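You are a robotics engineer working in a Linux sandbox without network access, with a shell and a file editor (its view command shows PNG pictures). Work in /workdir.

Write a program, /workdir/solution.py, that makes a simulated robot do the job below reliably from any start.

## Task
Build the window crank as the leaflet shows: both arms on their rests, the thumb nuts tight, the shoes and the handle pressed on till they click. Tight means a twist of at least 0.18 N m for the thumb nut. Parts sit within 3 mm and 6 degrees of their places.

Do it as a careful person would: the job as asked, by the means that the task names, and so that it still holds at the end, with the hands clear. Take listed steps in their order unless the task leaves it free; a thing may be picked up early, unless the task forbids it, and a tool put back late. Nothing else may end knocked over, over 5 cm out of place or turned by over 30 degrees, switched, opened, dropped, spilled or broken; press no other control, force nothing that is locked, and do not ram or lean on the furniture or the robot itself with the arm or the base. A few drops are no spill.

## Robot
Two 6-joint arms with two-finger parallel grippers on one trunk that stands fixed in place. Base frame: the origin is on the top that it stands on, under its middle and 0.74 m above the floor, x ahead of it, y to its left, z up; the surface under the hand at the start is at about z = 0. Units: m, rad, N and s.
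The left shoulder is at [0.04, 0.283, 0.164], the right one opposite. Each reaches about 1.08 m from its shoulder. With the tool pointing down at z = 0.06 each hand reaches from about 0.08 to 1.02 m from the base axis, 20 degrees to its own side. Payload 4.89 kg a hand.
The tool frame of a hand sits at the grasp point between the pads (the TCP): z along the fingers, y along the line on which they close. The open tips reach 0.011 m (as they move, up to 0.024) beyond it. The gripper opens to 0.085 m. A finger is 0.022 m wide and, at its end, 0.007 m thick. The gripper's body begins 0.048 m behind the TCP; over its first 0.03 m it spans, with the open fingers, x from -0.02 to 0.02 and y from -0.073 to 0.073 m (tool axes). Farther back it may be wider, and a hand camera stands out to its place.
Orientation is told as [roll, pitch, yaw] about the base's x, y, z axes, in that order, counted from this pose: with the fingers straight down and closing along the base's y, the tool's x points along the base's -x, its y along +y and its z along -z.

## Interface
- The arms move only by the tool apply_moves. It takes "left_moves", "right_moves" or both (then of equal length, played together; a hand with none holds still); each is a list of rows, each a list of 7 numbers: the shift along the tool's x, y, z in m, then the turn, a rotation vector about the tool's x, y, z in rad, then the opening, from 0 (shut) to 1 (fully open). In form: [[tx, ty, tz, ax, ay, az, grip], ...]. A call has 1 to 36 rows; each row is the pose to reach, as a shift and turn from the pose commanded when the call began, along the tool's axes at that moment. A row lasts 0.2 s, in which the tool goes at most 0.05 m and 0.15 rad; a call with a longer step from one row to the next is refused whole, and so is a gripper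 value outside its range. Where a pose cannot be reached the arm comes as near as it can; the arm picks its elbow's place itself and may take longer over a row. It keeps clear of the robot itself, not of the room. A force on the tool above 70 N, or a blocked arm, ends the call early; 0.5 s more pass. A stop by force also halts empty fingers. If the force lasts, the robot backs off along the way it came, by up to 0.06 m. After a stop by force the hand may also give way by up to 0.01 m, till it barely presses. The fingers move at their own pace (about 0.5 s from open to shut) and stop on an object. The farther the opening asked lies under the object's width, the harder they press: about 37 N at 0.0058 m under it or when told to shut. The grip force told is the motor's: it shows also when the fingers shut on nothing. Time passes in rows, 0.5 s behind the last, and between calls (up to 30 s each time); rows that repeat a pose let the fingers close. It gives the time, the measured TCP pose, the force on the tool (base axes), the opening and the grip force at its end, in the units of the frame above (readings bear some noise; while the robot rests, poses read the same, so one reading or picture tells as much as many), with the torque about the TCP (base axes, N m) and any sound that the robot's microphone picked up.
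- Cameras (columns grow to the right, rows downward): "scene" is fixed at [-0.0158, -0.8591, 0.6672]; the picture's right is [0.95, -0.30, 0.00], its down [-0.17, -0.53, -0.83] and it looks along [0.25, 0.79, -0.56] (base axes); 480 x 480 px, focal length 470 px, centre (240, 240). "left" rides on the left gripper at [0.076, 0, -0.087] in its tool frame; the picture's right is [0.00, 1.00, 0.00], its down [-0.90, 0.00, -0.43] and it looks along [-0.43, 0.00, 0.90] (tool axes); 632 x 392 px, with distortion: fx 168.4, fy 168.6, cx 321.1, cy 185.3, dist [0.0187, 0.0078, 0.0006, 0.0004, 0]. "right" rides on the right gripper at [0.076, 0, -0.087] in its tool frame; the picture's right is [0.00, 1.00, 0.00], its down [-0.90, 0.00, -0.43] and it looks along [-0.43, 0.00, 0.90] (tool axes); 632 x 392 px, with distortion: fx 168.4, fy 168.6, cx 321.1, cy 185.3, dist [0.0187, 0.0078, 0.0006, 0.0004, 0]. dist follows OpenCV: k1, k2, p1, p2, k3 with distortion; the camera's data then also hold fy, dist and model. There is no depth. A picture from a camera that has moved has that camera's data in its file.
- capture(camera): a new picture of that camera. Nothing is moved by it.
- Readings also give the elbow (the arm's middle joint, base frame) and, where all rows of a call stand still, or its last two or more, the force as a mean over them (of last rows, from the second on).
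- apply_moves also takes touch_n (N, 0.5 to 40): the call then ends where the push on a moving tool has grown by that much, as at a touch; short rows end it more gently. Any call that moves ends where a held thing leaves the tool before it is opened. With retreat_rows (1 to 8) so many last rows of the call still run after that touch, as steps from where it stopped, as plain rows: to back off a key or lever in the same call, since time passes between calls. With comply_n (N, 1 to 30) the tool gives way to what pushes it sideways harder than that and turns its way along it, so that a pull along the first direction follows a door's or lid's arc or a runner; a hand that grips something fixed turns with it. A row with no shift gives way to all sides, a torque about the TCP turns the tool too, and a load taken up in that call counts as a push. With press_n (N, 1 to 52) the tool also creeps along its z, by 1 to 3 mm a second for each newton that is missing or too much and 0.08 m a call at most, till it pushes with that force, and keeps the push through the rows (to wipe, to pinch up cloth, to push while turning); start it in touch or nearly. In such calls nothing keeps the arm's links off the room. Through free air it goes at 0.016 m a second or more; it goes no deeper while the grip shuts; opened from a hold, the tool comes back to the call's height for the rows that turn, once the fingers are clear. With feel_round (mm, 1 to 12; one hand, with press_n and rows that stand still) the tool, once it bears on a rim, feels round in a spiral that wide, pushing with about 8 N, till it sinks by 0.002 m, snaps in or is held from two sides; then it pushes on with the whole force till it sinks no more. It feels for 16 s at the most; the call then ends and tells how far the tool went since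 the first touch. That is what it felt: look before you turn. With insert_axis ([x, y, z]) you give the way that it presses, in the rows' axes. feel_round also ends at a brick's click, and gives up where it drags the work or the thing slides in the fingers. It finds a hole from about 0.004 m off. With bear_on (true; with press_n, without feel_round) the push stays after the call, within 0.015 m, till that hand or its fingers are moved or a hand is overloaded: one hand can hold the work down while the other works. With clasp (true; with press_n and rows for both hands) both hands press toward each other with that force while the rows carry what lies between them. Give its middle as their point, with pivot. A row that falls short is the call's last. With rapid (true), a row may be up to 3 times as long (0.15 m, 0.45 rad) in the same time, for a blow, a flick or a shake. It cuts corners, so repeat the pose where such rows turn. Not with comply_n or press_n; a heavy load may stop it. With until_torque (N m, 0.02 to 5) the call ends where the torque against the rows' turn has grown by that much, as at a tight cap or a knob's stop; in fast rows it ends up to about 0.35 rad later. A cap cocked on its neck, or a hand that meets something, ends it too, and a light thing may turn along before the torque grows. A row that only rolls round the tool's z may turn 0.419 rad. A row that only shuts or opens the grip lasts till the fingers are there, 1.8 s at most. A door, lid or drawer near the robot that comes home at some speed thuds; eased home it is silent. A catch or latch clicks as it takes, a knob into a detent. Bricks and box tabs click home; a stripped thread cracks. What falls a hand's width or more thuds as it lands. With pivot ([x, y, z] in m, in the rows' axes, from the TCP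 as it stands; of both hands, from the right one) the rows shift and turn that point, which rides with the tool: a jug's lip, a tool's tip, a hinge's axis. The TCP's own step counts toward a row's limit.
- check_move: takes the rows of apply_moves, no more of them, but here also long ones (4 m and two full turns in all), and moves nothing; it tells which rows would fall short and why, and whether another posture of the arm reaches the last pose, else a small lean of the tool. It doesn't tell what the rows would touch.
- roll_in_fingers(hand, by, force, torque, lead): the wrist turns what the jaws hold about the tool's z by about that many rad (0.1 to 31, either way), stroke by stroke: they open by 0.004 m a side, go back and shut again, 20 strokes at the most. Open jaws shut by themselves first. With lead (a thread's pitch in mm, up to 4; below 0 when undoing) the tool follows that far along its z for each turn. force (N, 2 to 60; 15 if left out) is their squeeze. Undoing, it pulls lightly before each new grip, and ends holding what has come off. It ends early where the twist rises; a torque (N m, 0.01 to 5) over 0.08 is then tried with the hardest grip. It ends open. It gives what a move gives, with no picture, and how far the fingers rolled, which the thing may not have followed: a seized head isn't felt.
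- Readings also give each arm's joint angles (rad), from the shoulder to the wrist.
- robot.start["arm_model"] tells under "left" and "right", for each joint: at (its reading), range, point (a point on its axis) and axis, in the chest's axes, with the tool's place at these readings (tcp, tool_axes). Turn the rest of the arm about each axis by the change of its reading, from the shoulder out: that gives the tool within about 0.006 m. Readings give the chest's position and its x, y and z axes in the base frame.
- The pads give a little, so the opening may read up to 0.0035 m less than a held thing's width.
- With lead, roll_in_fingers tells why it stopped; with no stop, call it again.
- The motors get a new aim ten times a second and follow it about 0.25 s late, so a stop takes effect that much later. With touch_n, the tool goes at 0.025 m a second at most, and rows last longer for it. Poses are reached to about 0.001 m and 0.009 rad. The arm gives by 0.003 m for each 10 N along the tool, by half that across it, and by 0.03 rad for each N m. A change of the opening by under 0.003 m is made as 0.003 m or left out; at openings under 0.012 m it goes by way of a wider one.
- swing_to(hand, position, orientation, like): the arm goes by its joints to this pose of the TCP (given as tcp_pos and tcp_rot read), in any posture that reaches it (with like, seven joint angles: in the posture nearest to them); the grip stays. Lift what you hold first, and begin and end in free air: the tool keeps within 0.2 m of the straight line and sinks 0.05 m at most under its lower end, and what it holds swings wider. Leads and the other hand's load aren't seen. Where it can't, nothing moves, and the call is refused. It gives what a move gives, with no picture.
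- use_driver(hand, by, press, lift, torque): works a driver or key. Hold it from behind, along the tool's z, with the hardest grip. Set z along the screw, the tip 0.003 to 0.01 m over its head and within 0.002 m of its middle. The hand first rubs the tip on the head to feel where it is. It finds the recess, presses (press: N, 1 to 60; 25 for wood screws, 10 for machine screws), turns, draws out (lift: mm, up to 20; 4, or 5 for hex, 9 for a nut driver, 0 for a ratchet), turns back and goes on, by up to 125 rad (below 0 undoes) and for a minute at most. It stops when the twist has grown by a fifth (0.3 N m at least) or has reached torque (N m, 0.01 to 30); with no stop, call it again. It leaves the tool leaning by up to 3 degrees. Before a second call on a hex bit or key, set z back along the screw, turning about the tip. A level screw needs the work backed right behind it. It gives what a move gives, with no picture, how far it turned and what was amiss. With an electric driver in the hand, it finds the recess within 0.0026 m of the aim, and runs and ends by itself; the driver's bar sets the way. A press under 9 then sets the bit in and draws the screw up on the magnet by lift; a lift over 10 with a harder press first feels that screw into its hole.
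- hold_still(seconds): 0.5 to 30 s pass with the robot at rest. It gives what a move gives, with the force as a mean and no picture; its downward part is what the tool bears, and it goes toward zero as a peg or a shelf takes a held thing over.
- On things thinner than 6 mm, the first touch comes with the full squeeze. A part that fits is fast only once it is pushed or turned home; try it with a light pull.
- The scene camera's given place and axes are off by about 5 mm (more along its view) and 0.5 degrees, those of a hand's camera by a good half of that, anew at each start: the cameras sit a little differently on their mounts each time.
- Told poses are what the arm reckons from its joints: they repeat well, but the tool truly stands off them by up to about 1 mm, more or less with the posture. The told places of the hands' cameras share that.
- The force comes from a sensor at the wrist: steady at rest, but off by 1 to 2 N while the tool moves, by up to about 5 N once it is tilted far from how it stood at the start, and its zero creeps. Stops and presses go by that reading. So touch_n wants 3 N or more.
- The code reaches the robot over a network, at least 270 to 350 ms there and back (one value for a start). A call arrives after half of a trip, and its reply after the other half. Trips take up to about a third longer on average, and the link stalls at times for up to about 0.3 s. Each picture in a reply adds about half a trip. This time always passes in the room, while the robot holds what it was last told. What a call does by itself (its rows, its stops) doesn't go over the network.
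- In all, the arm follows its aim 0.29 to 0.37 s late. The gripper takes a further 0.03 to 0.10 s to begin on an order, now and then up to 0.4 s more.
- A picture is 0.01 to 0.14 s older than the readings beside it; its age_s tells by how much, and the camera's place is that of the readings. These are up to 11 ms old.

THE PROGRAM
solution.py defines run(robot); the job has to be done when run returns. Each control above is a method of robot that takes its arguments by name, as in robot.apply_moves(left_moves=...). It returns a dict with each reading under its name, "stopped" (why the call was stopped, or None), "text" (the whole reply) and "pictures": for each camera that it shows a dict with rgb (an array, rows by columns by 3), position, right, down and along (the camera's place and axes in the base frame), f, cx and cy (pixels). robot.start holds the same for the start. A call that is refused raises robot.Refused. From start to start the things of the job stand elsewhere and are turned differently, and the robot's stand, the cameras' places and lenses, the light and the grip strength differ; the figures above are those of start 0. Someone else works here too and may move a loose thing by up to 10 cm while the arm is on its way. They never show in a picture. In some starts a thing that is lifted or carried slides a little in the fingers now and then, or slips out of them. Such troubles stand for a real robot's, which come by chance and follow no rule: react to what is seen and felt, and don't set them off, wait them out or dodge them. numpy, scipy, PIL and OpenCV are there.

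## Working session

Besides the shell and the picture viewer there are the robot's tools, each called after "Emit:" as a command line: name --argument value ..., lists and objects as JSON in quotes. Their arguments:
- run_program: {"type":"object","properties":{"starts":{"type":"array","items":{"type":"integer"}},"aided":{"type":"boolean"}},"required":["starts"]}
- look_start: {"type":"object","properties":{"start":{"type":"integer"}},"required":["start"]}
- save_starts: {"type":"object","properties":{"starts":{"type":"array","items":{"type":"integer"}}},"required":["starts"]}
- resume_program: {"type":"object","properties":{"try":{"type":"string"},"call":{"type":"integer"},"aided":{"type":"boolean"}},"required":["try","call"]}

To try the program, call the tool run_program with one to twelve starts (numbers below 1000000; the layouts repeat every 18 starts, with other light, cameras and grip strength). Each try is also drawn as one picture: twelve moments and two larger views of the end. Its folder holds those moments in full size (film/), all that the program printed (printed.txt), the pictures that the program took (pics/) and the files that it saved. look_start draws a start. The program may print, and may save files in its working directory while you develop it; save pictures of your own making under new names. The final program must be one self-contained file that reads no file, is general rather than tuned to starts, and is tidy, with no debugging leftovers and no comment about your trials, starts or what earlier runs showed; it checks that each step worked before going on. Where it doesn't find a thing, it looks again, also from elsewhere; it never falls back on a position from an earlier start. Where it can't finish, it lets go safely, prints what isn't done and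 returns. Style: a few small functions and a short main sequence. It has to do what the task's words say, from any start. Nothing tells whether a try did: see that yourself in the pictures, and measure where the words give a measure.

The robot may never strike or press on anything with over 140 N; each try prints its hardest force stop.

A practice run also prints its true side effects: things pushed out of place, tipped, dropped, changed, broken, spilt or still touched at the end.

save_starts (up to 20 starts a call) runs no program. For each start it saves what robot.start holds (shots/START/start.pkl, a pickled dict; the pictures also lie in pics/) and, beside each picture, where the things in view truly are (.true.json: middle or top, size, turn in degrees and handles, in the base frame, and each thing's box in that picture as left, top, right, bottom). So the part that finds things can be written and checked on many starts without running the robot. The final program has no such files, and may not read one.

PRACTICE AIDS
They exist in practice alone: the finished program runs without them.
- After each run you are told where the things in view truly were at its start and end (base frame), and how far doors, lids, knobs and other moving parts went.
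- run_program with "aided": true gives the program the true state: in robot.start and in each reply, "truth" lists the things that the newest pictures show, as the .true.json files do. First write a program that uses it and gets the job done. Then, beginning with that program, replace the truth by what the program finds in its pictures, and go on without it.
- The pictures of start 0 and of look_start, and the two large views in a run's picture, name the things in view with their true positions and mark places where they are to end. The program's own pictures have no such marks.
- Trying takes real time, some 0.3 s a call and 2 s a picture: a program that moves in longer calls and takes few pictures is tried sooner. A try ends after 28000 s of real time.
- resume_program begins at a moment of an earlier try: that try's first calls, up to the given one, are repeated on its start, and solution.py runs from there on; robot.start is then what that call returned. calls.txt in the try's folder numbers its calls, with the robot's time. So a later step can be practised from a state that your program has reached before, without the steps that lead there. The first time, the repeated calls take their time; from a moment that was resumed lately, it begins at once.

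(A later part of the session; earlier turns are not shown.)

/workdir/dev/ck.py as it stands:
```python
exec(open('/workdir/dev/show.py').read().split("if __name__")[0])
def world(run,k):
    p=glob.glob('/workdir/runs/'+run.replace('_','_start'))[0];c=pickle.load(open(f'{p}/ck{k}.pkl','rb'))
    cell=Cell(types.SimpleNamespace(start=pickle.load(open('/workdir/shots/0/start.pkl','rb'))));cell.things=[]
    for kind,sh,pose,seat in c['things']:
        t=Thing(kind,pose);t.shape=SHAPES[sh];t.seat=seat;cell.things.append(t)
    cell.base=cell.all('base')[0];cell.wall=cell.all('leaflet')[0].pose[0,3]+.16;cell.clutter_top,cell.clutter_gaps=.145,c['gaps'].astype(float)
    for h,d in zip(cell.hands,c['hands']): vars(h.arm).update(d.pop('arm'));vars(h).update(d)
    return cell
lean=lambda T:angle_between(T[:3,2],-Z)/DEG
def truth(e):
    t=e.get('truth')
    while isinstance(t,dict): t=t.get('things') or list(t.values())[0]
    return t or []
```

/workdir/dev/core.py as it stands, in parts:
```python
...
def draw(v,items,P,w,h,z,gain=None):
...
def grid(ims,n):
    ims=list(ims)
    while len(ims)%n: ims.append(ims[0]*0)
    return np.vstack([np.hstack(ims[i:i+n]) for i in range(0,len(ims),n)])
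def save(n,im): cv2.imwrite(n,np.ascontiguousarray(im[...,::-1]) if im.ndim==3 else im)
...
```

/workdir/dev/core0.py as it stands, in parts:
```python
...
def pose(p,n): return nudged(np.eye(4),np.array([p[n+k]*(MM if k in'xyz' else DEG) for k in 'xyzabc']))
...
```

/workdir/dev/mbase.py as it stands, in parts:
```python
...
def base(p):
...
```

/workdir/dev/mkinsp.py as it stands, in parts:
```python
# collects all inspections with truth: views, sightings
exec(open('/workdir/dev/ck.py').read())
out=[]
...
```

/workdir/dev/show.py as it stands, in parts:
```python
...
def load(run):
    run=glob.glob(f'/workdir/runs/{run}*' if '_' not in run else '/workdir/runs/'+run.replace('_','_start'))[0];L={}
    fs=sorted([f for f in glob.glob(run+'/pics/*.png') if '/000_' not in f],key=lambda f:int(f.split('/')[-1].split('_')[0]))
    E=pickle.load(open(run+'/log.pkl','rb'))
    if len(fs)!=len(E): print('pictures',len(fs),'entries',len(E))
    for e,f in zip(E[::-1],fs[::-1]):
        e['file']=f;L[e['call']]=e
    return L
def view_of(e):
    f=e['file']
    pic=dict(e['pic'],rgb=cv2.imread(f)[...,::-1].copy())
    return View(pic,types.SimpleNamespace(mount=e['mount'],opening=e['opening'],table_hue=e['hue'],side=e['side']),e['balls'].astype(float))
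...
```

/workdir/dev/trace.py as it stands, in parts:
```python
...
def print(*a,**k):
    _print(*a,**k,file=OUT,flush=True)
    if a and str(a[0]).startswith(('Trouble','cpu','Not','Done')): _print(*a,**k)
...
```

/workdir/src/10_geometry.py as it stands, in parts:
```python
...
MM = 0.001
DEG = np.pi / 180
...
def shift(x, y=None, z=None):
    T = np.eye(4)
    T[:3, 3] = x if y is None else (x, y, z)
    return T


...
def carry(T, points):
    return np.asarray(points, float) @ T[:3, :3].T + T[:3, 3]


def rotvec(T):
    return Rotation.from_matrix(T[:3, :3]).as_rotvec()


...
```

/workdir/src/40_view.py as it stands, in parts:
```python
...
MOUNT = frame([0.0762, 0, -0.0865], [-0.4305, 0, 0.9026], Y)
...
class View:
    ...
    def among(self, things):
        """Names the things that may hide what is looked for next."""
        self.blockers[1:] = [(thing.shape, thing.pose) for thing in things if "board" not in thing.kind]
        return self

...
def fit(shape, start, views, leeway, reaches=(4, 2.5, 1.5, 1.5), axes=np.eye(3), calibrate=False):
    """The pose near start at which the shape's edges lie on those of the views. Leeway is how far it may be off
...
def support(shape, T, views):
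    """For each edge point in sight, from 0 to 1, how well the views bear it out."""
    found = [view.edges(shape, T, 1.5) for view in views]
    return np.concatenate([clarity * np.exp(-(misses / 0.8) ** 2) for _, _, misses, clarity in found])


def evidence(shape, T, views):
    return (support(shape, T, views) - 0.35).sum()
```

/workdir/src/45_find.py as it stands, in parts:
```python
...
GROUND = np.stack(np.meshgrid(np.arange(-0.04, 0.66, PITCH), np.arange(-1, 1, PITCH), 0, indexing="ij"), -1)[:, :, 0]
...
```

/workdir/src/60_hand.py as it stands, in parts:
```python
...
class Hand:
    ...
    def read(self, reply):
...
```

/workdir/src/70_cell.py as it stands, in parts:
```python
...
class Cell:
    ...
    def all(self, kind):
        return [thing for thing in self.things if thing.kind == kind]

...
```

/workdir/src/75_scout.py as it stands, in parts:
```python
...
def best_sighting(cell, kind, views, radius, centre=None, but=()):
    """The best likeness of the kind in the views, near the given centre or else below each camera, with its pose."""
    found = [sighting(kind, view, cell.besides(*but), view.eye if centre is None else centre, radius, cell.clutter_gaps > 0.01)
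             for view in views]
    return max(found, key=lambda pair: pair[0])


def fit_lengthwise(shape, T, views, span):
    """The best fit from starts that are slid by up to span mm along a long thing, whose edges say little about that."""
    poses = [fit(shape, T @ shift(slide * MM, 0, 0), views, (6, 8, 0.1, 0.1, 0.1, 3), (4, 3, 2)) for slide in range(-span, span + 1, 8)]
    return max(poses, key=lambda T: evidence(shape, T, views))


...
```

Emit:
run_program --starts '[90,91,92,93,94,95,96,98,99,102]' --aided true

```text
start 90: the program ran to its end; ended at 1923 s after 711 calls; force stops 0; side effects: crank shoe0 is still touched; picture: runs/032_start90/film.png
truly, at the start (base frame, m): crank operator base middle [0.333, -0.049, 0.056], turned -90.0 degrees; bushing middle [0.281, 0.162, 0.011], turned 177.0 degrees; gear arm middle [0.308, 0.315, 0.028], turned 177.0 degrees; bushing middle [0.318, 0.367, 0.011], turned -97.0 degrees; gear arm middle [0.303, 0.225, 0.028], turned 177.0 degrees; worm shaft middle [0.355, -0.285, 0.025], turned -90.0 degrees; gear cover middle [0.365, -0.437, 0.015], turned 161.0 degrees; slide shoe middle [0.129, 0.294, 0.016], turned 75.0 degrees; thumb nut middle [0.265, -0.441, 0.009], turned 176.0 degrees; slide shoe middle [0.12, 0.19, 0.016], turned 132.0 degrees; thumb nut middle [0.442, -0.339, 0.009], turned -85.0 degrees; leaflet middle [0.535, 0.03, 0.133], turned -89.0 degrees; gear parts board middle [0.262, 0.272, 0.011], turned -93.0 degrees
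truly, at the end (base frame, m): crank operator base middle [0.332, -0.049, 0.056], turned -90.0 degrees; bushing middle [0.333, -0.019, 0.072], turned 119.0 degrees; gear arm middle [0.333, -0.138, 0.085], turned -89.0 degrees; gear arm middle [0.337, 0.039, 0.085], turned 86.0 degrees; worm shaft middle [0.318, -0.049, 0.08], turned -90.0 degrees; gear cover middle [0.333, -0.049, 0.092], turned -89.0 degrees; slide shoe middle [0.34, 0.107, 0.104], turned 120.0 degrees; thumb nut middle [0.333, -0.081, 0.109], turned 129.0 degrees; slide shoe middle [0.342, 0.108, 0.09], turned 83.0 degrees; thumb nut middle [0.332, -0.018, 0.109], turned -64.0 degrees; leaflet middle [0.535, 0.03, 0.133], turned -89.0 degrees; gear parts board middle [0.262, 0.272, 0.011], turned -93.0 degrees
Trouble: there is no clear way for the left hand
Trouble: the shoe is not on its seat
Trouble: the shoe does not go on
Trouble: the shoe does not go on
Trouble: the shoe does not go on
Trouble: the shoe does not go on
Trouble: the shoe does not go on
Trouble: the shoe does not go on
FAILED 11 Trouble('it failed 7 times') 
cpu 157 calls 711

start 91: the program ran to its end; ended at 2035 s after 818 calls; force stops 0; side effects: none; picture: runs/032_start91/film.png
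truly, at the start (base frame, m): crank operator base middle [0.321, 0.015, 0.056], turned -91.0 degrees; bushing middle [0.229, 0.221, 0.006], turned 159.0 degrees; gear arm middle [0.356, 0.378, 0.028], turned 176.0 degrees; bushing middle [0.361, 0.429, 0.011], turned 128.0 degrees; gear arm middle [0.35, 0.288, 0.028], turned 176.0 degrees; worm shaft middle [0.405, -0.235, 0.025], turned -90.0 degrees; gear cover middle [0.305, -0.285, 0.018], turned -90.0 degrees; slide shoe middle [0.236, 0.425, 0.016], turned -146.0 degrees; thumb nut middle [0.473, -0.334, 0.018], turned 75.0 degrees; slide shoe middle [0.468, 0.326, 0.007], turned -141.0 degrees; crank handle middle [0.219, -0.286, 0.019], turned -20.0 degrees; leaflet middle [0.59, 0.02, 0.133], turned -90.0 degrees; gear parts board middle [0.31, 0.336, 0.011], turned -94.0 degrees; faucet body middle [0.4, 0.69, 0.071], turned -90.0 degrees
truly, at the end (base frame, m): crank operator base middle [0.32, 0.014, 0.056], turned -91.0 degrees; gear arm middle [0.319, -0.074, 0.085], turned -91.0 degrees; gear arm middle [0.322, 0.101, 0.085], turned 89.0 degrees; worm shaft middle [0.306, 0.014, 0.08], turned -89.0 degrees; gear cover middle [0.321, 0.014, 0.092], turned -91.0 degrees; slide shoe middle [0.318, -0.142, 0.089], turned -83.0 degrees; thumb nut middle [0.321, 0.045, 0.109], turned 88.0 degrees; slide shoe middle [0.323, 0.17, 0.089], turned -161.0 degrees; thumb nut middle [0.32, -0.018, 0.109], turned 144.0 degrees; crank handle middle [0.246, 0.017, 0.053], turned -91.0 degrees; leaflet middle [0.59, 0.02, 0.133], turned -90.0 degrees; worm parts board middle [0.33, -0.283, 0.013], turned -90.0 degrees; gear parts board middle [0.31, 0.336, 0.011], turned -94.0 degrees
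Trouble: the cover slipped out of the fingers
Trouble: the fingers did not close on the shoe
Trouble: the fingers did not close on the shoe
Trouble: the fingers did not close on the shoe
Trouble: the shoe is not on its seat
Trouble: the shoe does not go on
Trouble: the fingers did not close on the shoe
judge arm1 arm2 wor1 cov1 sho1 nut1 sho1 nut1 han2
cpu 184 calls 818

start 92: the program ran to its end; ended at 1426 s after 555 calls; force stops 0; side effects: none; picture: runs/032_start92/film.png
truly, at the start (base frame, m): crank operator base middle [0.36, -0.048, 0.056], turned -89.0 degrees; bushing middle [0.265, 0.358, 0.015], turned 108.0 degrees; gear arm middle [0.373, 0.32, 0.028], turned 180.0 degrees; bushing middle [0.189, 0.38, 0.006], turned 99.0 degrees; gear arm middle [0.373, 0.23, 0.028], turned 180.0 degrees; worm shaft middle [0.405, -0.285, 0.025], turned -90.0 degrees; gear cover middle [0.343, -0.44, 0.014], turned 11.0 degrees; slide shoe middle [0.23, 0.306, 0.016], turned -2.0 degrees; thumb nut middle [0.462, -0.232, 0.009], turned -142.0 degrees; slide shoe middle [0.215, 0.193, 0.016], turned 22.0 degrees; thumb nut middle [0.4, -0.345, 0.018], turned 29.0 degrees; crank handle middle [0.219, -0.336, 0.019], turned -21.0 degrees; leaflet middle [0.59, -0.03, 0.133], turned -90.0 degrees; gear parts board middle [0.33, 0.275, 0.011], turned -90.0 degrees; worm parts board middle [0.33, -0.335, 0.013], turned -90.0 degrees
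truly, at the end (base frame, m): crank operator base middle [0.36, -0.047, 0.056], turned -89.0 degrees; gear arm middle [0.362, -0.135, 0.085], turned -89.0 degrees; gear arm middle [0.359, 0.041, 0.085], turned 91.0 degrees; worm shaft middle [0.346, -0.048, 0.08], turned -85.0 degrees; gear cover middle [0.36, -0.047, 0.092], turned 92.0 degrees; slide shoe middle [0.364, -0.203, 0.089], turned -16.0 degrees; thumb nut middle [0.359, -0.016, 0.109], turned 149.0 degrees; slide shoe middle [0.358, 0.109, 0.089], turned 24.0 degrees; thumb nut middle [0.361, -0.079, 0.109], turned 53.0 degrees; crank handle middle [0.286, -0.048, 0.053], turned -89.0 degrees; leaflet middle [0.59, -0.03, 0.133], turned -90.0 degrees; worm parts board middle [0.33, -0.335, 0.013], turned -90.0 degrees; gear parts board middle [0.33, 0.275, 0.011], turned -90.0 degrees
judge arm1 arm1 wor1 cov0 sho1 nut1 sho1 nut1 han1
cpu 126 calls 555

start 93: the program ran to its end; ended at 1388 s after 547 calls; force stops 0; side effects: none; picture: runs/032_start93/film.png
truly, at the start (base frame, m): crank operator base middle [0.315, 0.111, 0.056], turned -122.0 degrees; bushing middle [0.324, 0.529, 0.006], turned 74.0 degrees; gear arm middle [0.366, 0.461, 0.028], turned 179.0 degrees; bushing middle [0.259, 0.418, 0.015], turned -108.0 degrees; gear arm middle [0.365, 0.371, 0.028], turned 179.0 degrees; worm shaft middle [0.405, -0.135, 0.025], turned -90.0 degrees; gear cover middle [0.305, -0.185, 0.018], turned -90.0 degrees; slide shoe middle [0.203, 0.528, 0.007], turned -123.0 degrees; thumb nut middle [0.272, -0.269, 0.018], turned 2.0 degrees; slide shoe middle [0.159, 0.332, 0.009], turned 88.0 degrees; thumb nut middle [0.424, -0.273, 0.018], turned -157.0 degrees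; crank handle middle [0.219, -0.186, 0.019], turned -21.0 degrees; leaflet middle [0.593, 0.119, 0.133], turned -89.0 degrees; faucet body middle [0.4, 0.79, 0.071], turned -90.0 degrees; worm parts board middle [0.33, -0.185, 0.013], turned -90.0 degrees
truly, at the end (base frame, m): crank operator base middle [0.315, 0.109, 0.056], turned -122.0 degrees; gear arm middle [0.269, 0.034, 0.085], turned -121.0 degrees; gear arm middle [0.361, 0.184, 0.085], turned 58.0 degrees; worm shaft middle [0.303, 0.117, 0.08], turned -114.0 degrees; gear cover middle [0.314, 0.109, 0.092], turned 58.0 degrees; slide shoe middle [0.234, -0.024, 0.089], turned -125.0 degrees; thumb nut middle [0.332, 0.136, 0.109], turned 21.0 degrees; slide shoe middle [0.397, 0.242, 0.089], turned 43.0 degrees; thumb nut middle [0.298, 0.082, 0.109], turned -169.0 degrees; crank handle middle [0.252, 0.149, 0.053], turned -122.0 degrees; leaflet middle [0.593, 0.119, 0.133], turned -89.0 degrees; gear parts board middle [0.322, 0.416, 0.011], turned -91.0 degrees; worm parts board middle [0.33, -0.185, 0.013], turned -90.0 degrees
Trouble: the shoe is not on its seat
judge arm1 arm1 wor1 cov1 sho2 nut0 sho1 nut0 han1
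cpu 123 calls 547

start 94: the program ran to its end; ended at 1969 s after 801 calls; force stops 0; side effects: none; picture: runs/032_start94/film.png
truly, at the start (base frame, m): crank operator base middle [0.316, 0.018, 0.056], turned -107.0 degrees; bushing middle [0.407, 0.43, 0.006], turned 13.0 degrees; gear arm middle [0.373, 0.37, 0.028], turned 180.0 degrees; bushing middle [0.489, 0.353, 0.006], turned 92.0 degrees; gear arm middle [0.373, 0.28, 0.028], turned 180.0 degrees; worm shaft middle [0.405, -0.235, 0.025], turned -90.0 degrees; gear cover middle [0.305, -0.285, 0.018], turned -90.0 degrees; slide shoe middle [0.492, 0.293, 0.007], turned -118.0 degrees; thumb nut middle [0.398, -0.274, 0.018], turned 146.0 degrees; slide shoe middle [0.221, 0.357, 0.016], turned 63.0 degrees; thumb nut middle [0.263, -0.385, 0.01], turned -47.0 degrees; crank handle middle [0.219, -0.286, 0.019], turned -20.0 degrees; leaflet middle [0.594, 0.012, 0.133], turned -91.0 degrees; worm parts board middle [0.33, -0.285, 0.013], turned -90.0 degrees; faucet body middle [0.4, 0.69, 0.071], turned -90.0 degrees
truly, at the end (base frame, m): crank operator base middle [0.318, 0.014, 0.056], turned -107.0 degrees; gear arm middle [0.292, -0.069, 0.085], turned -107.0 degrees; gear arm middle [0.343, 0.099, 0.085], turned 73.0 degrees; worm shaft middle [0.304, 0.018, 0.08], turned -105.0 degrees; gear cover middle [0.318, 0.015, 0.092], turned -107.0 degrees; slide shoe middle [0.363, 0.165, 0.089], turned -154.0 degrees; thumb nut middle [0.327, 0.045, 0.109], turned 114.0 degrees; slide shoe middle [0.272, -0.135, 0.089], turned 22.0 degrees; thumb nut middle [0.309, -0.016, 0.109], turned 47.0 degrees; crank handle middle [0.247, 0.039, 0.053], turned -107.0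 degrees; leaflet middle [0.594, 0.012, 0.133], turned -91.0 degrees; worm parts board middle [0.33, -0.285, 0.013], turned -90.0 degrees; gear parts board middle [0.33, 0.325, 0.011], turned -90.0 degrees
Trouble: the shoe is not on its seat
Trouble: the shoe is not on its seat
Trouble: the arm does not lie straight on its rest
Trouble: the arm does not lie straight on its rest
Trouble: the arm does not lie straight on its rest
Trouble: the arm does not lie straight on its rest
Trouble: the shoe did not click
judge arm2 arm1 wor1 cov1 sho1 nut1 sho1 nut0 han3
cpu 121 calls 801

start 95: the program ran to its end; ended at 1501 s after 581 calls; force stops 0; side effects: none; picture: runs/032_start95/film.png
truly, at the start (base frame, m): crank operator base middle [0.331, 0.011, 0.056], turned 77.0 degrees; bushing middle [0.365, 0.228, 0.011], turned 123.0 degrees; gear arm middle [0.373, 0.37, 0.028], turned -180.0 degrees; bushing middle [0.192, 0.355, 0.015], turned 36.0 degrees; gear arm middle [0.373, 0.28, 0.028], turned -180.0 degrees; worm shaft middle [0.405, -0.235, 0.025], turned -90.0 degrees; gear cover middle [0.325, -0.342, 0.018], turned -110.0 degrees; slide shoe middle [0.211, 0.242, 0.016], turned -86.0 degrees; thumb nut middle [0.484, -0.365, 0.012], turned -178.0 degrees; slide shoe middle [0.202, 0.411, 0.016], turned 78.0 degrees; thumb nut middle [0.409, -0.281, 0.018], turned -147.0 degrees; crank handle middle [0.219, -0.286, 0.019], turned -21.0 degrees; leaflet middle [0.59, 0.02, 0.133], turned -90.0 degrees; gear parts board middle [0.33, 0.325, 0.011], turned -90.0 degrees; faucet body middle [0.4, 0.69, 0.071], turned -90.0 degrees
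truly, at the end (base frame, m): crank operator base middle [0.329, 0.011, 0.056], turned 77.0 degrees; gear arm middle [0.349, 0.096, 0.085], turned 77.0 degrees; gear arm middle [0.309, -0.074, 0.085], turned -103.0 degrees; worm shaft middle [0.343, 0.007, 0.08], turned 77.0 degrees; gear cover middle [0.33, 0.011, 0.092], turned -103.0 degrees; slide shoe middle [0.293, -0.141, 0.089], turned -130.0 degrees; thumb nut middle [0.337, 0.041, 0.109], turned 114.0 degrees; slide shoe middle [0.365, 0.163, 0.089], turned -1.0 degrees; thumb nut middle [0.322, -0.02, 0.109], turned -138.0 degrees; crank handle middle [0.402, -0.008, 0.053], turned 77.0 degrees; leaflet middle [0.59, 0.02, 0.133], turned -90.0 degrees; worm parts board middle [0.33, -0.285, 0.013], turned -90.0 degrees; gear parts board middle [0.33, 0.325, 0.011], turned -90.0 degrees
Trouble: the shoe is not on its seat
judge arm1 arm1 wor1 cov1 sho1 nut1 sho1 nut0 han2
cpu 130 calls 581

start 96: the program ran to its end; ended at 1838 s after 675 calls; force stops 0; side effects: none; picture: runs/032_start96/film.png
truly, at the start (base frame, m): crank operator base middle [0.347, 0.022, 0.056], turned -91.0 degrees; bushing middle [0.308, 0.43, 0.006], turned -48.0 degrees; gear arm middle [0.373, 0.37, 0.028], turned 180.0 degrees; bushing middle [0.17, 0.243, 0.006], turned -179.0 degrees; gear arm middle [0.373, 0.28, 0.028], turned 180.0 degrees; worm shaft middle [0.405, -0.235, 0.025], turned -90.0 degrees; gear cover middle [0.298, -0.229, 0.018], turned 89.0 degrees; slide shoe middle [0.368, 0.222, 0.009], turned 175.0 degrees; thumb nut middle [0.425, -0.295, 0.018], turned -119.0 degrees; slide shoe middle [0.197, 0.414, 0.016], turned -118.0 degrees; thumb nut middle [0.29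, -0.384, 0.01], turned -176.0 degrees; crank handle middle [0.219, -0.286, 0.019], turned -19.0 degrees; leaflet middle [0.595, 0.038, 0.133], turned -90.0 degrees; gear parts board middle [0.33, 0.325, 0.011], turned -90.0 degrees; faucet body middle [0.4, 0.69, 0.071], turned -90.0 degrees
truly, at the end (base frame, m): crank operator base middle [0.347, 0.022, 0.056], turned -90.0 degrees; gear arm middle [0.347, -0.066, 0.085], turned -90.0 degrees; gear arm middle [0.348, 0.109, 0.085], turned 89.0 degrees; worm shaft middle [0.333, 0.022, 0.08], turned -71.0 degrees; gear cover middle [0.348, 0.022, 0.092], turned 89.0 degrees; slide shoe middle [0.349, 0.178, 0.089], turned 83.0 degrees; thumb nut middle [0.347, 0.053, 0.109], turned -110.0 degrees; slide shoe middle [0.347, -0.134, 0.089], turned 132.0 degrees; thumb nut middle [0.347, -0.01, 0.109], turned -5.0 degrees; crank handle middle [0.273, 0.023, 0.053], turned -90.0 degrees; leaflet middle [0.595, 0.038, 0.133], turned -90.0 degrees; gear parts board middle [0.33, 0.325, 0.011], turned -90.0 degrees; worm parts board middle [0.33, -0.285, 0.013], turned -90.0 degrees
Trouble: the nut slipped out of the fingers
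judge arm0 arm2 wor1 cov1 sho2 nut0 sho1 nut0 han1
cpu 150 calls 675

start 98: the program ran to its end; ended at 941 s after 466 calls; force stops 0; side effects: none; picture: runs/032_start98/film.png
truly, at the start (base frame, m): crank operator base middle [0.329, 0.023, 0.056], turned -90.0 degrees; bushing middle [0.169, 0.406, 0.011], turned -86.0 degrees; gear arm middle [0.373, 0.37, 0.028], turned 180.0 degrees; bushing middle [0.187, 0.327, 0.015], turned 133.0 degrees; gear arm middle [0.373, 0.28, 0.028], turned 180.0 degrees; worm shaft middle [0.403, -0.267, 0.025], turned -97.0 degrees; gear cover middle [0.322, -0.384, 0.018], turned -1.0 degrees; slide shoe middle [0.274, 0.425, 0.007], turned 43.0 degrees; thumb nut middle [0.409, -0.32, 0.018], turned -20.0 degrees; slide shoe middle [0.164, 0.272, 0.009], turned 76.0 degrees; thumb nut middle [0.397, -0.188, 0.009], turned -173.0 degrees; crank handle middle [0.212, -0.293, 0.019], turned -28.0 degrees; faucet body middle [0.4, 0.69, 0.071], turned -90.0 degrees; leaflet middle [0.59, 0.02, 0.133], turned -90.0 degrees; worm parts board middle [0.323, -0.307, 0.013], turned -97.0 degrees
truly, at the end (base frame, m): crank operator base middle [0.329, 0.023, 0.056], turned -90.0 degrees; bushing middle [0.169, 0.406, 0.011], turned -86.0 degrees; gear arm middle [0.373, 0.37, 0.028], turned 180.0 degrees; bushing middle [0.329, 0.055, 0.072], turned 75.0 degrees; gear arm middle [0.373, 0.28, 0.028], turned 180.0 degrees; worm shaft middle [0.315, 0.023, 0.08], turned -90.0 degrees; gear cover middle [0.322, -0.384, 0.018], turned -1.0 degrees; slide shoe middle [0.274, 0.425, 0.007], turned 43.0 degrees; thumb nut middle [0.409, -0.32, 0.018], turned -20.0 degrees; slide shoe middle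 [0.164, 0.272, 0.009], turned 76.0 degrees; thumb nut middle [0.397, -0.188, 0.009], turned -173.0 degrees; crank handle middle [0.212, -0.293, 0.019], turned -30.0 degrees; gear parts board middle [0.33, 0.325, 0.011], turned -90.0 degrees; faucet body middle [0.4, 0.69, 0.071], turned -90.0 degrees
Trouble: the bushing lies where no hand can take it
Trouble: the bushing lies where no hand can take it
Trouble: the bushing lies where no hand can take it
Trouble: the bushing lies where no hand can take it
Trouble: the bushing lies where no hand can take it
Trouble: the bushing lies where no hand can take it
Trouble: the bushing lies where no hand can take it
FAILED 3 Trouble('it failed 7 times') 
cpu 188 calls 466

start 99: the program ran to its end; ended at 1611 s after 656 calls; force stops 0; side effects: none; picture: runs/032_start99/film.png
truly, at the start (base frame, m): crank operator base middle [0.259, 0.044, 0.056], turned 137.0 degrees; bushing middle [0.18, 0.411, 0.015], turned 149.0 degrees; gear arm middle [0.315, 0.419, 0.028], turned -173.0 degrees; bushing middle [0.202, 0.349, 0.015], turned 96.0 degrees; gear arm middle [0.326, 0.33, 0.028], turned -173.0 degrees; worm shaft middle [0.355, -0.235, 0.025], turned -90.0 degrees; gear cover middle [0.255, -0.285, 0.018], turned -90.0 degrees; slide shoe middle [0.203, 0.277, 0.016], turned 157.0 degrees; thumb nut middle [0.191, -0.351, 0.018], turned 71.0 degrees; slide shoe middle [0.155, 0.311, 0.016], turned 132.0 degrees; thumb nut middle [0.217, -0.186, 0.012], turned -11.0 degrees; crank handle middle [0.169, -0.286, 0.019], turned -20.0 degrees; leaflet middle [0.542, 0.028, 0.133], turned -89.0 degrees; faucet body middle [0.35, 0.69, 0.071], turned -90.0 degrees; leaflet middle [0.544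, 1.03, 0.133], turned -90.0 degrees; worm parts board middle [0.28, -0.285, 0.013], turned -90.0 degrees
truly, at the end (base frame, m): crank operator base middle [0.257, 0.045, 0.056], turned 137.0 degrees; gear arm middle [0.193, 0.105, 0.085], turned 137.0 degrees; gear arm middle [0.322, -0.016, 0.085], turned -43.0 degrees; worm shaft middle [0.268, 0.055, 0.08], turned -79.0 degrees; gear cover middle [0.258, 0.045, 0.092], turned -43.0 degrees; slide shoe middle [0.371, -0.063, 0.089], turned 74.0 degrees; thumb nut middle [0.235, 0.066, 0.109], turned 118.0 degrees; slide shoe middle [0.143, 0.152, 0.089], turned 56.0 degrees; thumb nut middle [0.28, 0.023, 0.109], turned -87.0 degrees; crank handle middle [0.308, 0.099, 0.053], turned 137.0 degrees; leaflet middle [0.542, 0.028, 0.133], turned -89.0 degrees; gear parts board middle [0.277, 0.369, 0.011], turned -83.0 degrees; worm parts board middle [0.28, -0.285, 0.013], turned -90.0 degrees
Trouble: the shoe did not click
Trouble: the shoe did not click
Trouble: the shoe did not click
judge arm1 arm1 wor1 cov1 sho1 nut1 sho1 nut1 han1
cpu 138 calls 656

start 102: the program ran to its end; ended at 471 s after 213 calls; force stops 7, the hardest at 83 N; side effects: window crank leaflet is still touched; picture: runs/032_start102/film.png
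truly, at the start (base frame, m): crank operator base middle [0.417, 0.03, 0.056], turned -89.0 degrees; bushing middle [0.291, 0.39, 0.015], turned -110.0 degrees; gear arm middle [0.423, 0.421, 0.028], turned -170.0 degrees; bushing middle [0.17, 0.3, 0.006], turned 70.0 degrees; gear arm middle [0.439, 0.332, 0.028], turned -170.0 degrees; worm shaft middle [0.405, -0.235, 0.025], turned -90.0 degrees; gear cover middle [0.312, -0.321, 0.018], turned 93.0 degrees; slide shoe middle [0.304, 0.222, 0.007], turned 30.0 degrees; thumb nut middle [0.441, -0.175, 0.013], turned 90.0 degrees; slide shoe middle [0.263, 0.342, 0.016], turned -65.0 degrees; thumb nut middle [0.486, -0.392, 0.009], turned -152.0 degrees; crank handle middle [0.219, -0.286, 0.019], turned -20.0 degrees; leaflet middle [0.593, 0.019, 0.133], turned -89.0 degrees; gear parts board middle [0.388, 0.369, 0.011], turned -80.0 degrees; worm parts board middle [0.33, -0.285, 0.013], turned -90.0 degrees
truly, at the end (base frame, m): crank operator base middle [0.417, 0.03, 0.056], turned -89.0 degrees; bushing middle [0.417, 0.061, 0.072], turned -118.0 degrees; gear arm middle [0.418, 0.434, 0.028], turned -167.0 degrees; gear arm middle [0.438, 0.346, 0.028], turned -167.0 degrees; worm shaft middle [0.403, 0.03, 0.08], turned -89.0 degrees; gear cover middle [0.312, -0.321, 0.018], turned 93.0 degrees; slide shoe middle [0.304, 0.222, 0.007], turned 30.0 degrees; thumb nut middle [0.441, -0.175, 0.013], turned 90.0 degrees; slide shoe middle [0.263, 0.346, 0.016], turned -61.0 degrees; thumb nut middle [0.486, -0.392, 0.009], turned -152.0 degrees; crank handle middle [0.219, -0.285, 0.019], turned -22.0 degrees; leaflet middle [0.624, 0.135, 0.145], turned -90.0 degrees; gear parts board middle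 [0.386, 0.38, 0.011], turned -77.0 degrees
Trouble: the left hand was stopped on its way: stopped in row 7 (left hand): the force on the tool passed its limit at 83 N (the readings are from after the stop); the commanded pose is now the measured one
Trouble: the left hand was stopped on its way: stopped in row 13 (left hand): the force on the tool passed its limit at 71 N (the readings are from after the stop); the commanded pose is now the measured one
Trouble: the left hand was stopped on its way: stopped in row 12 (left hand): the force on the tool passed its limit at 74 N (the readings are from after the stop); the commanded pose is now the measured one
Trouble: the left hand was stopped on its way: stopped in row 12 (left hand): the force on the tool passed its limit at 71 N (the readings are from after the stop); the commanded pose is now the measured one
Trouble: the left hand was stopped on its way: stopped in row 13 (left hand): the force on the tool passed its limit at 74 N (the readings are from after the stop); the commanded pose is now the measured one
Trouble: the left hand was stopped on its way: stopped in row 12 (left hand): the force on the tool passed its limit at 72 N (the readings are from after the stop); the commanded pose is now the measured one
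Trouble: the left hand was stopped on its way: stopped in row 12 (left hand): the force on the tool passed its limit at 70 N (the readings are from after the stop); the commanded pose is now the measured one
FAILED 3 Trouble('it failed 7 times') 
cpu 84 calls 213
```

```bash
cd /workdir && head -12 runs/032_start102/trace.txt | cut -c1-200; ./tr 032_102 3 14 220; cat > /tmp/m.py <<'E'
exec(open('/workdir/dev/ck.py').read())
for p in sorted(glob.glob('/workdir/runs/0[23][29]_*/ck1.pkl')):
    run=p.split('/')[-2].replace('start','')
    if run[:3]=='022': continue
    L=load(run);cell=world(run,1);lf=cell.all('leaflet')[0]
    t=[t for c in sorted(L)[:8] for t in truth(L[c]) if 'leaflet' in t['name'] and abs(t['centre'][1]-cell.base.pose[1,3])<.3][0]
    print(run,(lf.pose[:2,3]-t['centre'][:2])*1e3,f"{rotvec(lf.pose)[2]/DEG:.0f}",t['yaw'],t['size'])
E
./py /tmp/m.py
```

```text
looking over the bench
 cal left skew[-0. -0.  0.] base[416.5  30.2   0.3] yaw-89.3
 cal right skew[ 0.3  0.9 -0.1] base[416.5  30.2   0.3] yaw-89.3
 #61 notice 8s arm[422 422] arm[438 334] bus[290 392] sho[302 224] sho[262 342]
 #67 notice 6s arm[422 422] arm[438 334] bus[290 392] sho[302 224] sho[262 342] cov[ 312 -322] wor[ 406 -234] han[ 220 -286] nut[ 486 -390] nut[ 440 -172] bus[ 506 -184]
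== step 1 at call 67
worm
 #73 inspect worm True [ 420.7 -234.5   24.9] tilt0 4s ERR[ 0.5  0.2 -0.1] t90/0
  plan worm 0s left cost0.1 lean0/0 goal[416.5  30.1  80.3] tilt0
  #79 refit worm d[-1.2 -0.9 -0.4] r[-0.  -0.  -2.1] s0.38 ERR[-0.8 -0.2 -0.5] t90/0
  #83 refit worm held d[ 0.1 -0.2  0. ] r[-0.   0.4  1.5] s0.30 ERR[-0.7 -0.4  0.7] t90/0
  #84 picked o9.6
== step 3 at call 174
bushing
 #183 apply l {} p[596. 238.1 171.2] f[-2.6 2.5 4.2] o84.8 r7 the force on the tool passed its limit at 83 N (the readings are from after the stop)
Trouble: the left hand was stopped on its way: r7 the force on the tool passed its limit at 83 N (the readings are from after the stop)
 #188 apply l {} p[595.9 247.6 167.3] f[-3.5 3.1 4.9] o83.6 r13 the force on the tool passed its limit at 71 N (the readings are from after the stop)
Trouble: the left hand was stopped on its way: r13 the force on the tool passed its limit at 71 N (the readings are from after the stop)
 #193 apply l {} p[599.1 243.4 172.4] f[-2.3 2.9 4.5] o84.0 r12 the force on the tool passed its limit at 74 N (the readings are from after the stop)
Trouble: the left hand was stopped on its way: r12 the force on the tool passed its limit at 74 N (the readings are from after the stop)
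 #198 apply l {} p[601. 242.9 176.6] f[-3.1 2. 3.8] o84.4 r12 the force on the tool passed its limit at 71 N (the readings are from after the stop)
Trouble: the left hand was stopped on its way: r12 the force on the tool passed its limit at 71 N (the readings are from after the stop)
 #203 apply l {} p[595.8 248. 167. ] f[-3.6 3.4 4.8] o83.6 r13 the force on the tool passed its limit at 74 N (the readings are from after the stop)
Trouble: the left hand was stopped on its way: r13 the force on the tool passed its limit at 74 N (the readings are from after the stop)
 #208 apply l {} p[600.6 243.3 174.4] f[-3.3 2.9 3.9] o84.0 r12 the force on the tool passed its limit at 72 N (the readings are from after the stop)
Trouble: the left hand was stopped on its way: r12 the force on the tool passed its limit at 72 N (the readings are from after the stop)
029_79 [-93.5   3.2] -90 -90.0 [0.42, 0.193, 0.265]
029_80 [-91.3  -6.3] -90 -90.0 [0.42, 0.193, 0.265]
029_82 [-91.1   1. ] -91 -91.0 [0.42, 0.193, 0.265]
029_83 [-93.4  -2.1] -90 -90.0 [0.42, 0.193, 0.265]
029_84 [-97.3   0.9] -89 -89.0 [0.42, 0.193, 0.265]
029_85 [-95.  -1.] -89 -89.0 [0.42, 0.193, 0.265]
029_86 [-97.8   3.6] -89 -89.0 [0.42, 0.193, 0.265]
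029_87 [-91.5   6.6] -91 -90.0 [0.42, 0.193, 0.265]
029_88 [-98.    0.3] -90 -90.0 [0.42, 0.193, 0.265]
029_89 [-92.   -2.3] -89 -89.0 [0.42, 0.193, 0.265]
032_102 [-50.6 -68.7] -90 -89.0 [0.42, 0.193, 0.265]
032_90 [-93.3   3. ] -89 -89.0 [0.42, 0.193, 0.265]
032_91 [-95.2   0.9] -90 -90.0 [0.42, 0.193, 0.265]
032_92 [-93.5  -2.2] -90 -90.0 [0.42, 0.193, 0.265]
032_93 [-96.5  -3. ] -89 -89.0 [0.42, 0.193, 0.265]
032_94 [-96.9   1.1] -91 -91.0 [0.42, 0.193, 0.265]
032_95 [-95.1   0.9] -90 -90.0 [0.42, 0.193, 0.265]
032_96 [-95.7   1.1] -90 -90.0 [0.42, 0.193, 0.265]
032_98 [-97.    1.1] -90 -90.0 [0.42, 0.193, 0.265]
032_99 [-95.7  -0.7] -89 -89.0 [0.42, 0.193, 0.265]
```

```bash
cd /workdir && cat > /tmp/m.py <<'E'
exec(open('/workdir/dev/ck.py').read())
L=load('032_102');cs=sorted(L);cell=world('032_102',1);lf=cell.all('leaflet')[0]
save('/tmp/a.png',grid([draw(view_of(L[c]),[(lf.shape,lf.pose)],carry(view_of(L[c]).camera,[-.03,.06,1]),632,392,1) for c in(cs[1],cs[0],cs[3],cs[4])],2))
E
./py /tmp/m.py
```

```text
(no output)
```

View /tmp/a.png

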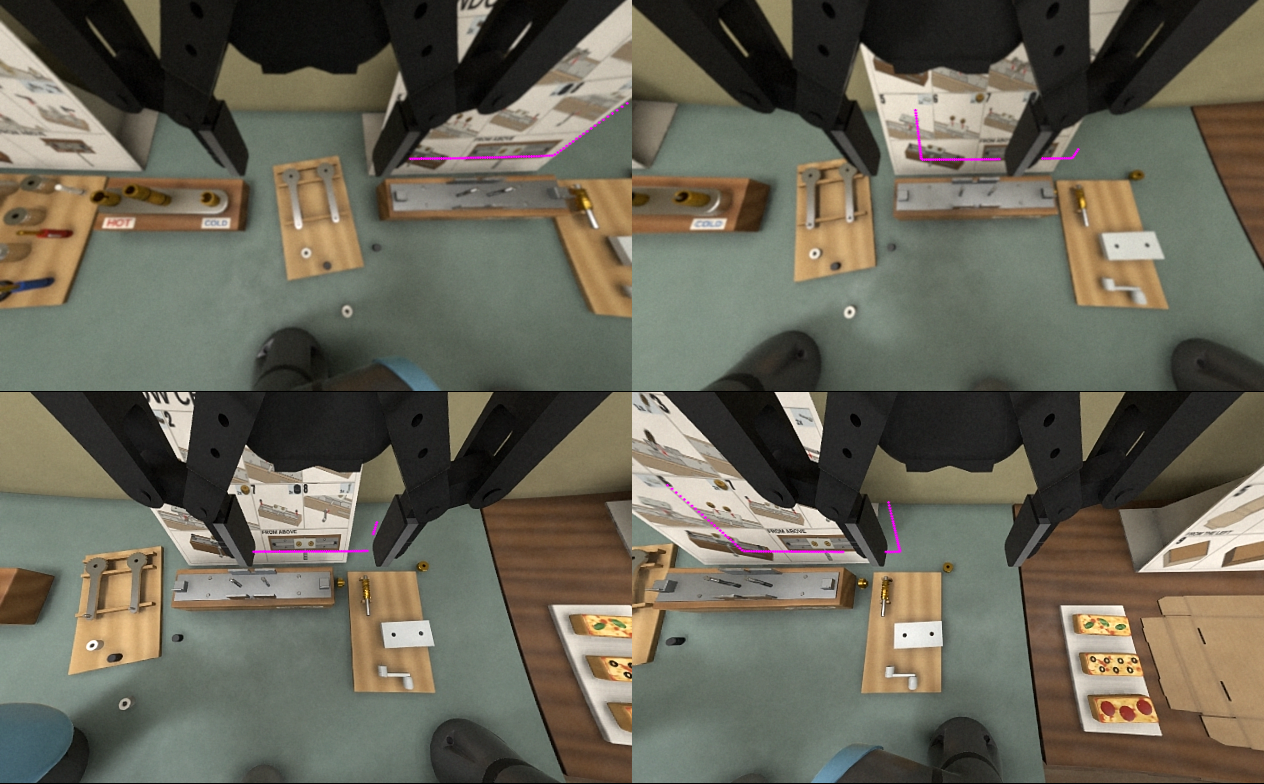

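```bash
cd /workdir && cat > /tmp/m.py <<'E'
exec(open('/workdir/dev/ck.py').read())
def fit_widely(shape,T,views,along,across):
    poses=[T@shift(x*MM,y*MM,0) for x in range(-along,along+1,12) for y in range(-across,across+1,12)]
    for reaches,kept in(((4,),12),((4,3,2),1)):
        poses=sorted((fit(shape,T,views,(6,8,.1,.1,.1,3),reaches) for T in poses),key=lambda T:-evidence(shape,T,views))[:kept]
    return poses[0]
ps=[p for p in sorted(glob.glob('/workdir/runs/0[23][259]_*/ck1.pkl')) if '022' not in p]
for p in ps[int(sys.argv[1])::2]:
    run=p.split('/')[-2].replace('start','')
    L=load(run);cell=world(run,1);lf=cell.all('leaflet')[0];cs=sorted(L)[:6];vs=[view_of(L[c]) for c in cs]
    for v in vs: v.hand.mount=MOUNT
    t=[t for c in sorted(L)[:8] for t in truth(L[c]) if 'leaflet' in t['name'] and abs(t['centre'][1]-cell.base.pose[1,3])<.3][0]
    cell.things=cell.all('foot')+[cell.base];cell.clutter_gaps=np.ones(GROUND.shape[:2]);t0=time.time()
    sc,S=best_sighting(cell,'leaflet',vs,.35,cell.base.pose[:3,3]+.2*X)
    vs=[v.among(cell.things) for v in vs];T=fit_widely(lf.shape,S,vs,84,60)
    f=lambda T:f"{(T[:2,3]-t['centre'][:2])*1e3+[95,0]} s{support(lf.shape,T,vs).mean():.2f}"
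    print(run,f"{sc:.2f}",f(S),'old',f(lf.pose),'new',f(T),f"{time.time()-t0:.0f}s")
E
./py /tmp/m.py 0 > /tmp/o0 2>&1 & ./py /tmp/m.py 1 >/tmp/o1 2>&1; wait; sort /tmp/o0 /tmp/o1 | sed -E 's/ +/ /g'
```

```text
025_60 0.76 [-1. 30.] s0.41 old [ 0.4 29.7] s0.50 new [0.3 7.5] s0.61 5s
025_61 0.81 [-6. -4.] s0.14 old [-0.5 3.3] s0.38 new [0.1 3. ] s0.38 5s
025_62 0.75 [ -2. -54.] s0.11 old [ 1.6 -49.1] s0.48 new [ 2.3 -0.3] s0.65 5s
025_63 0.73 [-2. -6.] s0.28 old [ 1. -2.2] s0.67 new [ 1.2 -1.9] s0.68 5s
025_64 0.77 [ 2. -2.] s0.29 old [2.4 5.1] s0.45 new [2.5 5.4] s0.46 5s
025_65 0.69 [-4. 0.] s0.21 old [ 2.1 -3.9] s0.57 new [ 2.1 -3.8] s0.58 5s
025_66 0.57 [-5. 45.] s0.18 old [-1. 46.7] s0.49 new [0.6 0.5] s0.64 5s
025_68 0.69 [-2. -1.] s0.20 old [ 2.2 -1.4] s0.67 new [ 2.1 -1.6] s0.68 5s
025_69 0.82 [-6. 6.] s0.09 old [-0.3 2.2] s0.50 new [ 0.5 -3.4] s0.55 5s
025_70 0.72 [ 0. 53.] s0.37 old [ 1.5 44. ] s0.50 new [0.8 4.1] s0.64 5s
029_79 0.78 [ 0. -6.] s0.44 old [1.5 3.2] s0.60 new [1.1 2.2] s0.60 5s
029_80 0.85 [-2. 0.] s0.11 old [ 3.7 -6.3] s0.61 new [ 4.4 -3.3] s0.60 5s
029_82 0.72 [-4. -4.] s0.14 old [3.9 1. ] s0.80 new [4. 1.2] s0.80 5s
029_83 0.81 [-2. -8.] s0.13 old [ 1.6 -2.1] s0.71 new [ 1.5 -2. ] s0.72 5s
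029_84 0.47 [-5. 57.] s0.23 old [-2.3 0.9] s0.50 new [-2.1 1.6] s0.50 5s
029_85 0.85 [-1. -4.] s0.50 old [ 0. -1.] s0.71 new [-0.1 -1.1] s0.72 5s
029_86 0.68 [-6. 9.] s0.23 old [-2.8 3.6] s0.55 new [-2.8 3.7] s0.56 5s
029_87 0.75 [0. 2.] s0.39 old [3.5 6.6] s0.37 new [3.3 6.7] s0.39 5s
029_88 0.78 [ -6. -37.] s0.27 old [-3. 0.3] s0.51 new [-3. 0.8] s0.52 5s
029_89 0.67 [ 1. -22.] s0.31 old [ 3. -2.3] s0.59 new [ 2.8 -3. ] s0.58 5s
032_102 0.52 [-5. -3.] s0.30 old [ 44.4 -68.7] s0.27 new [-2.5 -2.2] s0.44 5s
032_90 0.76 [-1. -2.] s0.23 old [1.7 3. ] s0.47 new [-7.4 -0.5] s0.44 5s
032_91 0.81 [ 4. 52.] s0.08 old [-0.2 0.9] s0.43 new [-0.4 1. ] s0.44 5s
032_92 0.79 [ -2. -38.] s0.13 old [ 1.5 -2.2] s0.62 new [1. 2.7] s0.63 5s
032_93 0.76 [ 1. -5.] s0.32 old [-1.5 -3. ] s0.46 new [-1.3 -3.2] s0.43 5s
032_94 0.71 [ -6. -62.] s0.23 old [-1.9 1.1] s0.59 new [-1.7 1.6] s0.63 5s
032_95 0.80 [-2. 42.] s0.27 old [-0.1 0.9] s0.68 new [-0.4 2.2] s0.69 5s
032_96 0.78 [-7. 22.] s0.04 old [-0.7 1.1] s0.75 new [-0.6 0.8] s0.77 5s
032_98 0.72 [-8. 30.] s0.06 old [-2. 1.1] s0.57 new [-1.9 0.1] s0.58 5s
032_99 0.71 [-8. 0.] s0.15 old [-0.7 -0.7] s0.40 new [-0.2 -0.1] s0.40 5s
```

```bash
cd /workdir && cat > /tmp/m.py <<'E'
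exec(open('/workdir/dev/ck.py').read())
run='032_102'
L=load(run);cell=world(run,1);lf=cell.all('leaflet')[0];cs=sorted(L)[:6];vs=[view_of(L[c]) for c in cs]
for v in vs: v.hand.mount=MOUNT
b=[T for k,T in L[sorted(L)[6]]['things'] if k=='base'][0];print(b[:3,3]*1e3,cell.base.pose[:3,3]*1e3);cell.base.pose=b
cell.things=cell.all('foot')+[cell.base];cell.clutter_gaps=np.ones(GROUND.shape[:2])
for v in vs:
    sc,S=best_sighting(cell,'leaflet',[v],.35,cell.base.pose[:3,3]+.2*X);print(f"{sc:.2f}",S is not None and S[:2,3]*1e3)
sc,S=best_sighting(cell,'leaflet',vs,.35,cell.base.pose[:3,3]+.2*X)
vs=[v.among(cell.things) for v in vs]
T=fit_lengthwise(lf.shape,S,vs,72);print(T[:2,3]*1e3,support(lf.shape,T,vs).mean())
E
./py /tmp/m.py
```

```text
[421.8  29.9   0.1] [416.5  30.2   0.3]
0.43 [497.  32.]
0.51 [545. -94.]
0.45 [491.  20.]
0.46 [593. -22.]
0.48 [497.  62.]
0.47 [503.  14.]
[542.4 -49.7] 0.2656564451563575
```

```bash
cd /workdir && ls && wc -l src/*.py && ls runs | tail -15 && cat mk tr
```

```text
__pycache__
dev
mk
old
pics
py
runs
shots
solution.py
src
start0
tab.py
tr
   81 src/10_geometry.py
  114 src/20_shape.py
  104 src/30_parts.py
  175 src/40_view.py
  112 src/45_find.py
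   89 src/50_arm.py
  160 src/60_hand.py
  200 src/70_cell.py
  208 src/75_scout.py
  225 src/80_handling.py
  325 src/90_job.py
 1793 total
029_start87
029_start88
029_start89
030_start82
031_start82
032_start102
032_start90
032_start91
032_start92
032_start93
032_start94
032_start95
032_start96
032_start98
032_start99
#!/bin/bash
# mk [resume-checkpoint] [stop] [experiment-file]
cd /workdir; cat src/*.py dev/trace.py > solution.py; echo "RESUME=${1:+'$1'}${1:-None}" | sed "s/'\(.*\)'.*/'\1'/" >> solution.py; echo "STOP=${2:-99}" >> solution.py; [ -n "$3" ] && cat $3 >> solution.py; python3 -m py_compile solution.py; tail -n 2 solution.py | cut -c1-100
#!/bin/bash
# tr RUN step [lines] : the trace from that step on, shortened
sed -n "/== step $2 /,\$p" /workdir/runs/${1/_/_start}/trace.txt | sed -E 's/head pan, tilt: \[[^]]*\]( \|)?//; s/the (left|right) tool went since the first touch/went/; s/stopped in row ([0-9]+) \((left|right) hand\):/r\1/; s/it sank and bears.*/SANK/; s/ +/ /g; s/-0\. /0 /g; s/; the commanded.*//; s/.touch_n.: /t/; s/.press_n.: /p/; s/.feel_round.: /f/' | grep -v "^ *#[0-9]* notice" | head -n ${3:-40} | cut -c1-${4:-170}
```

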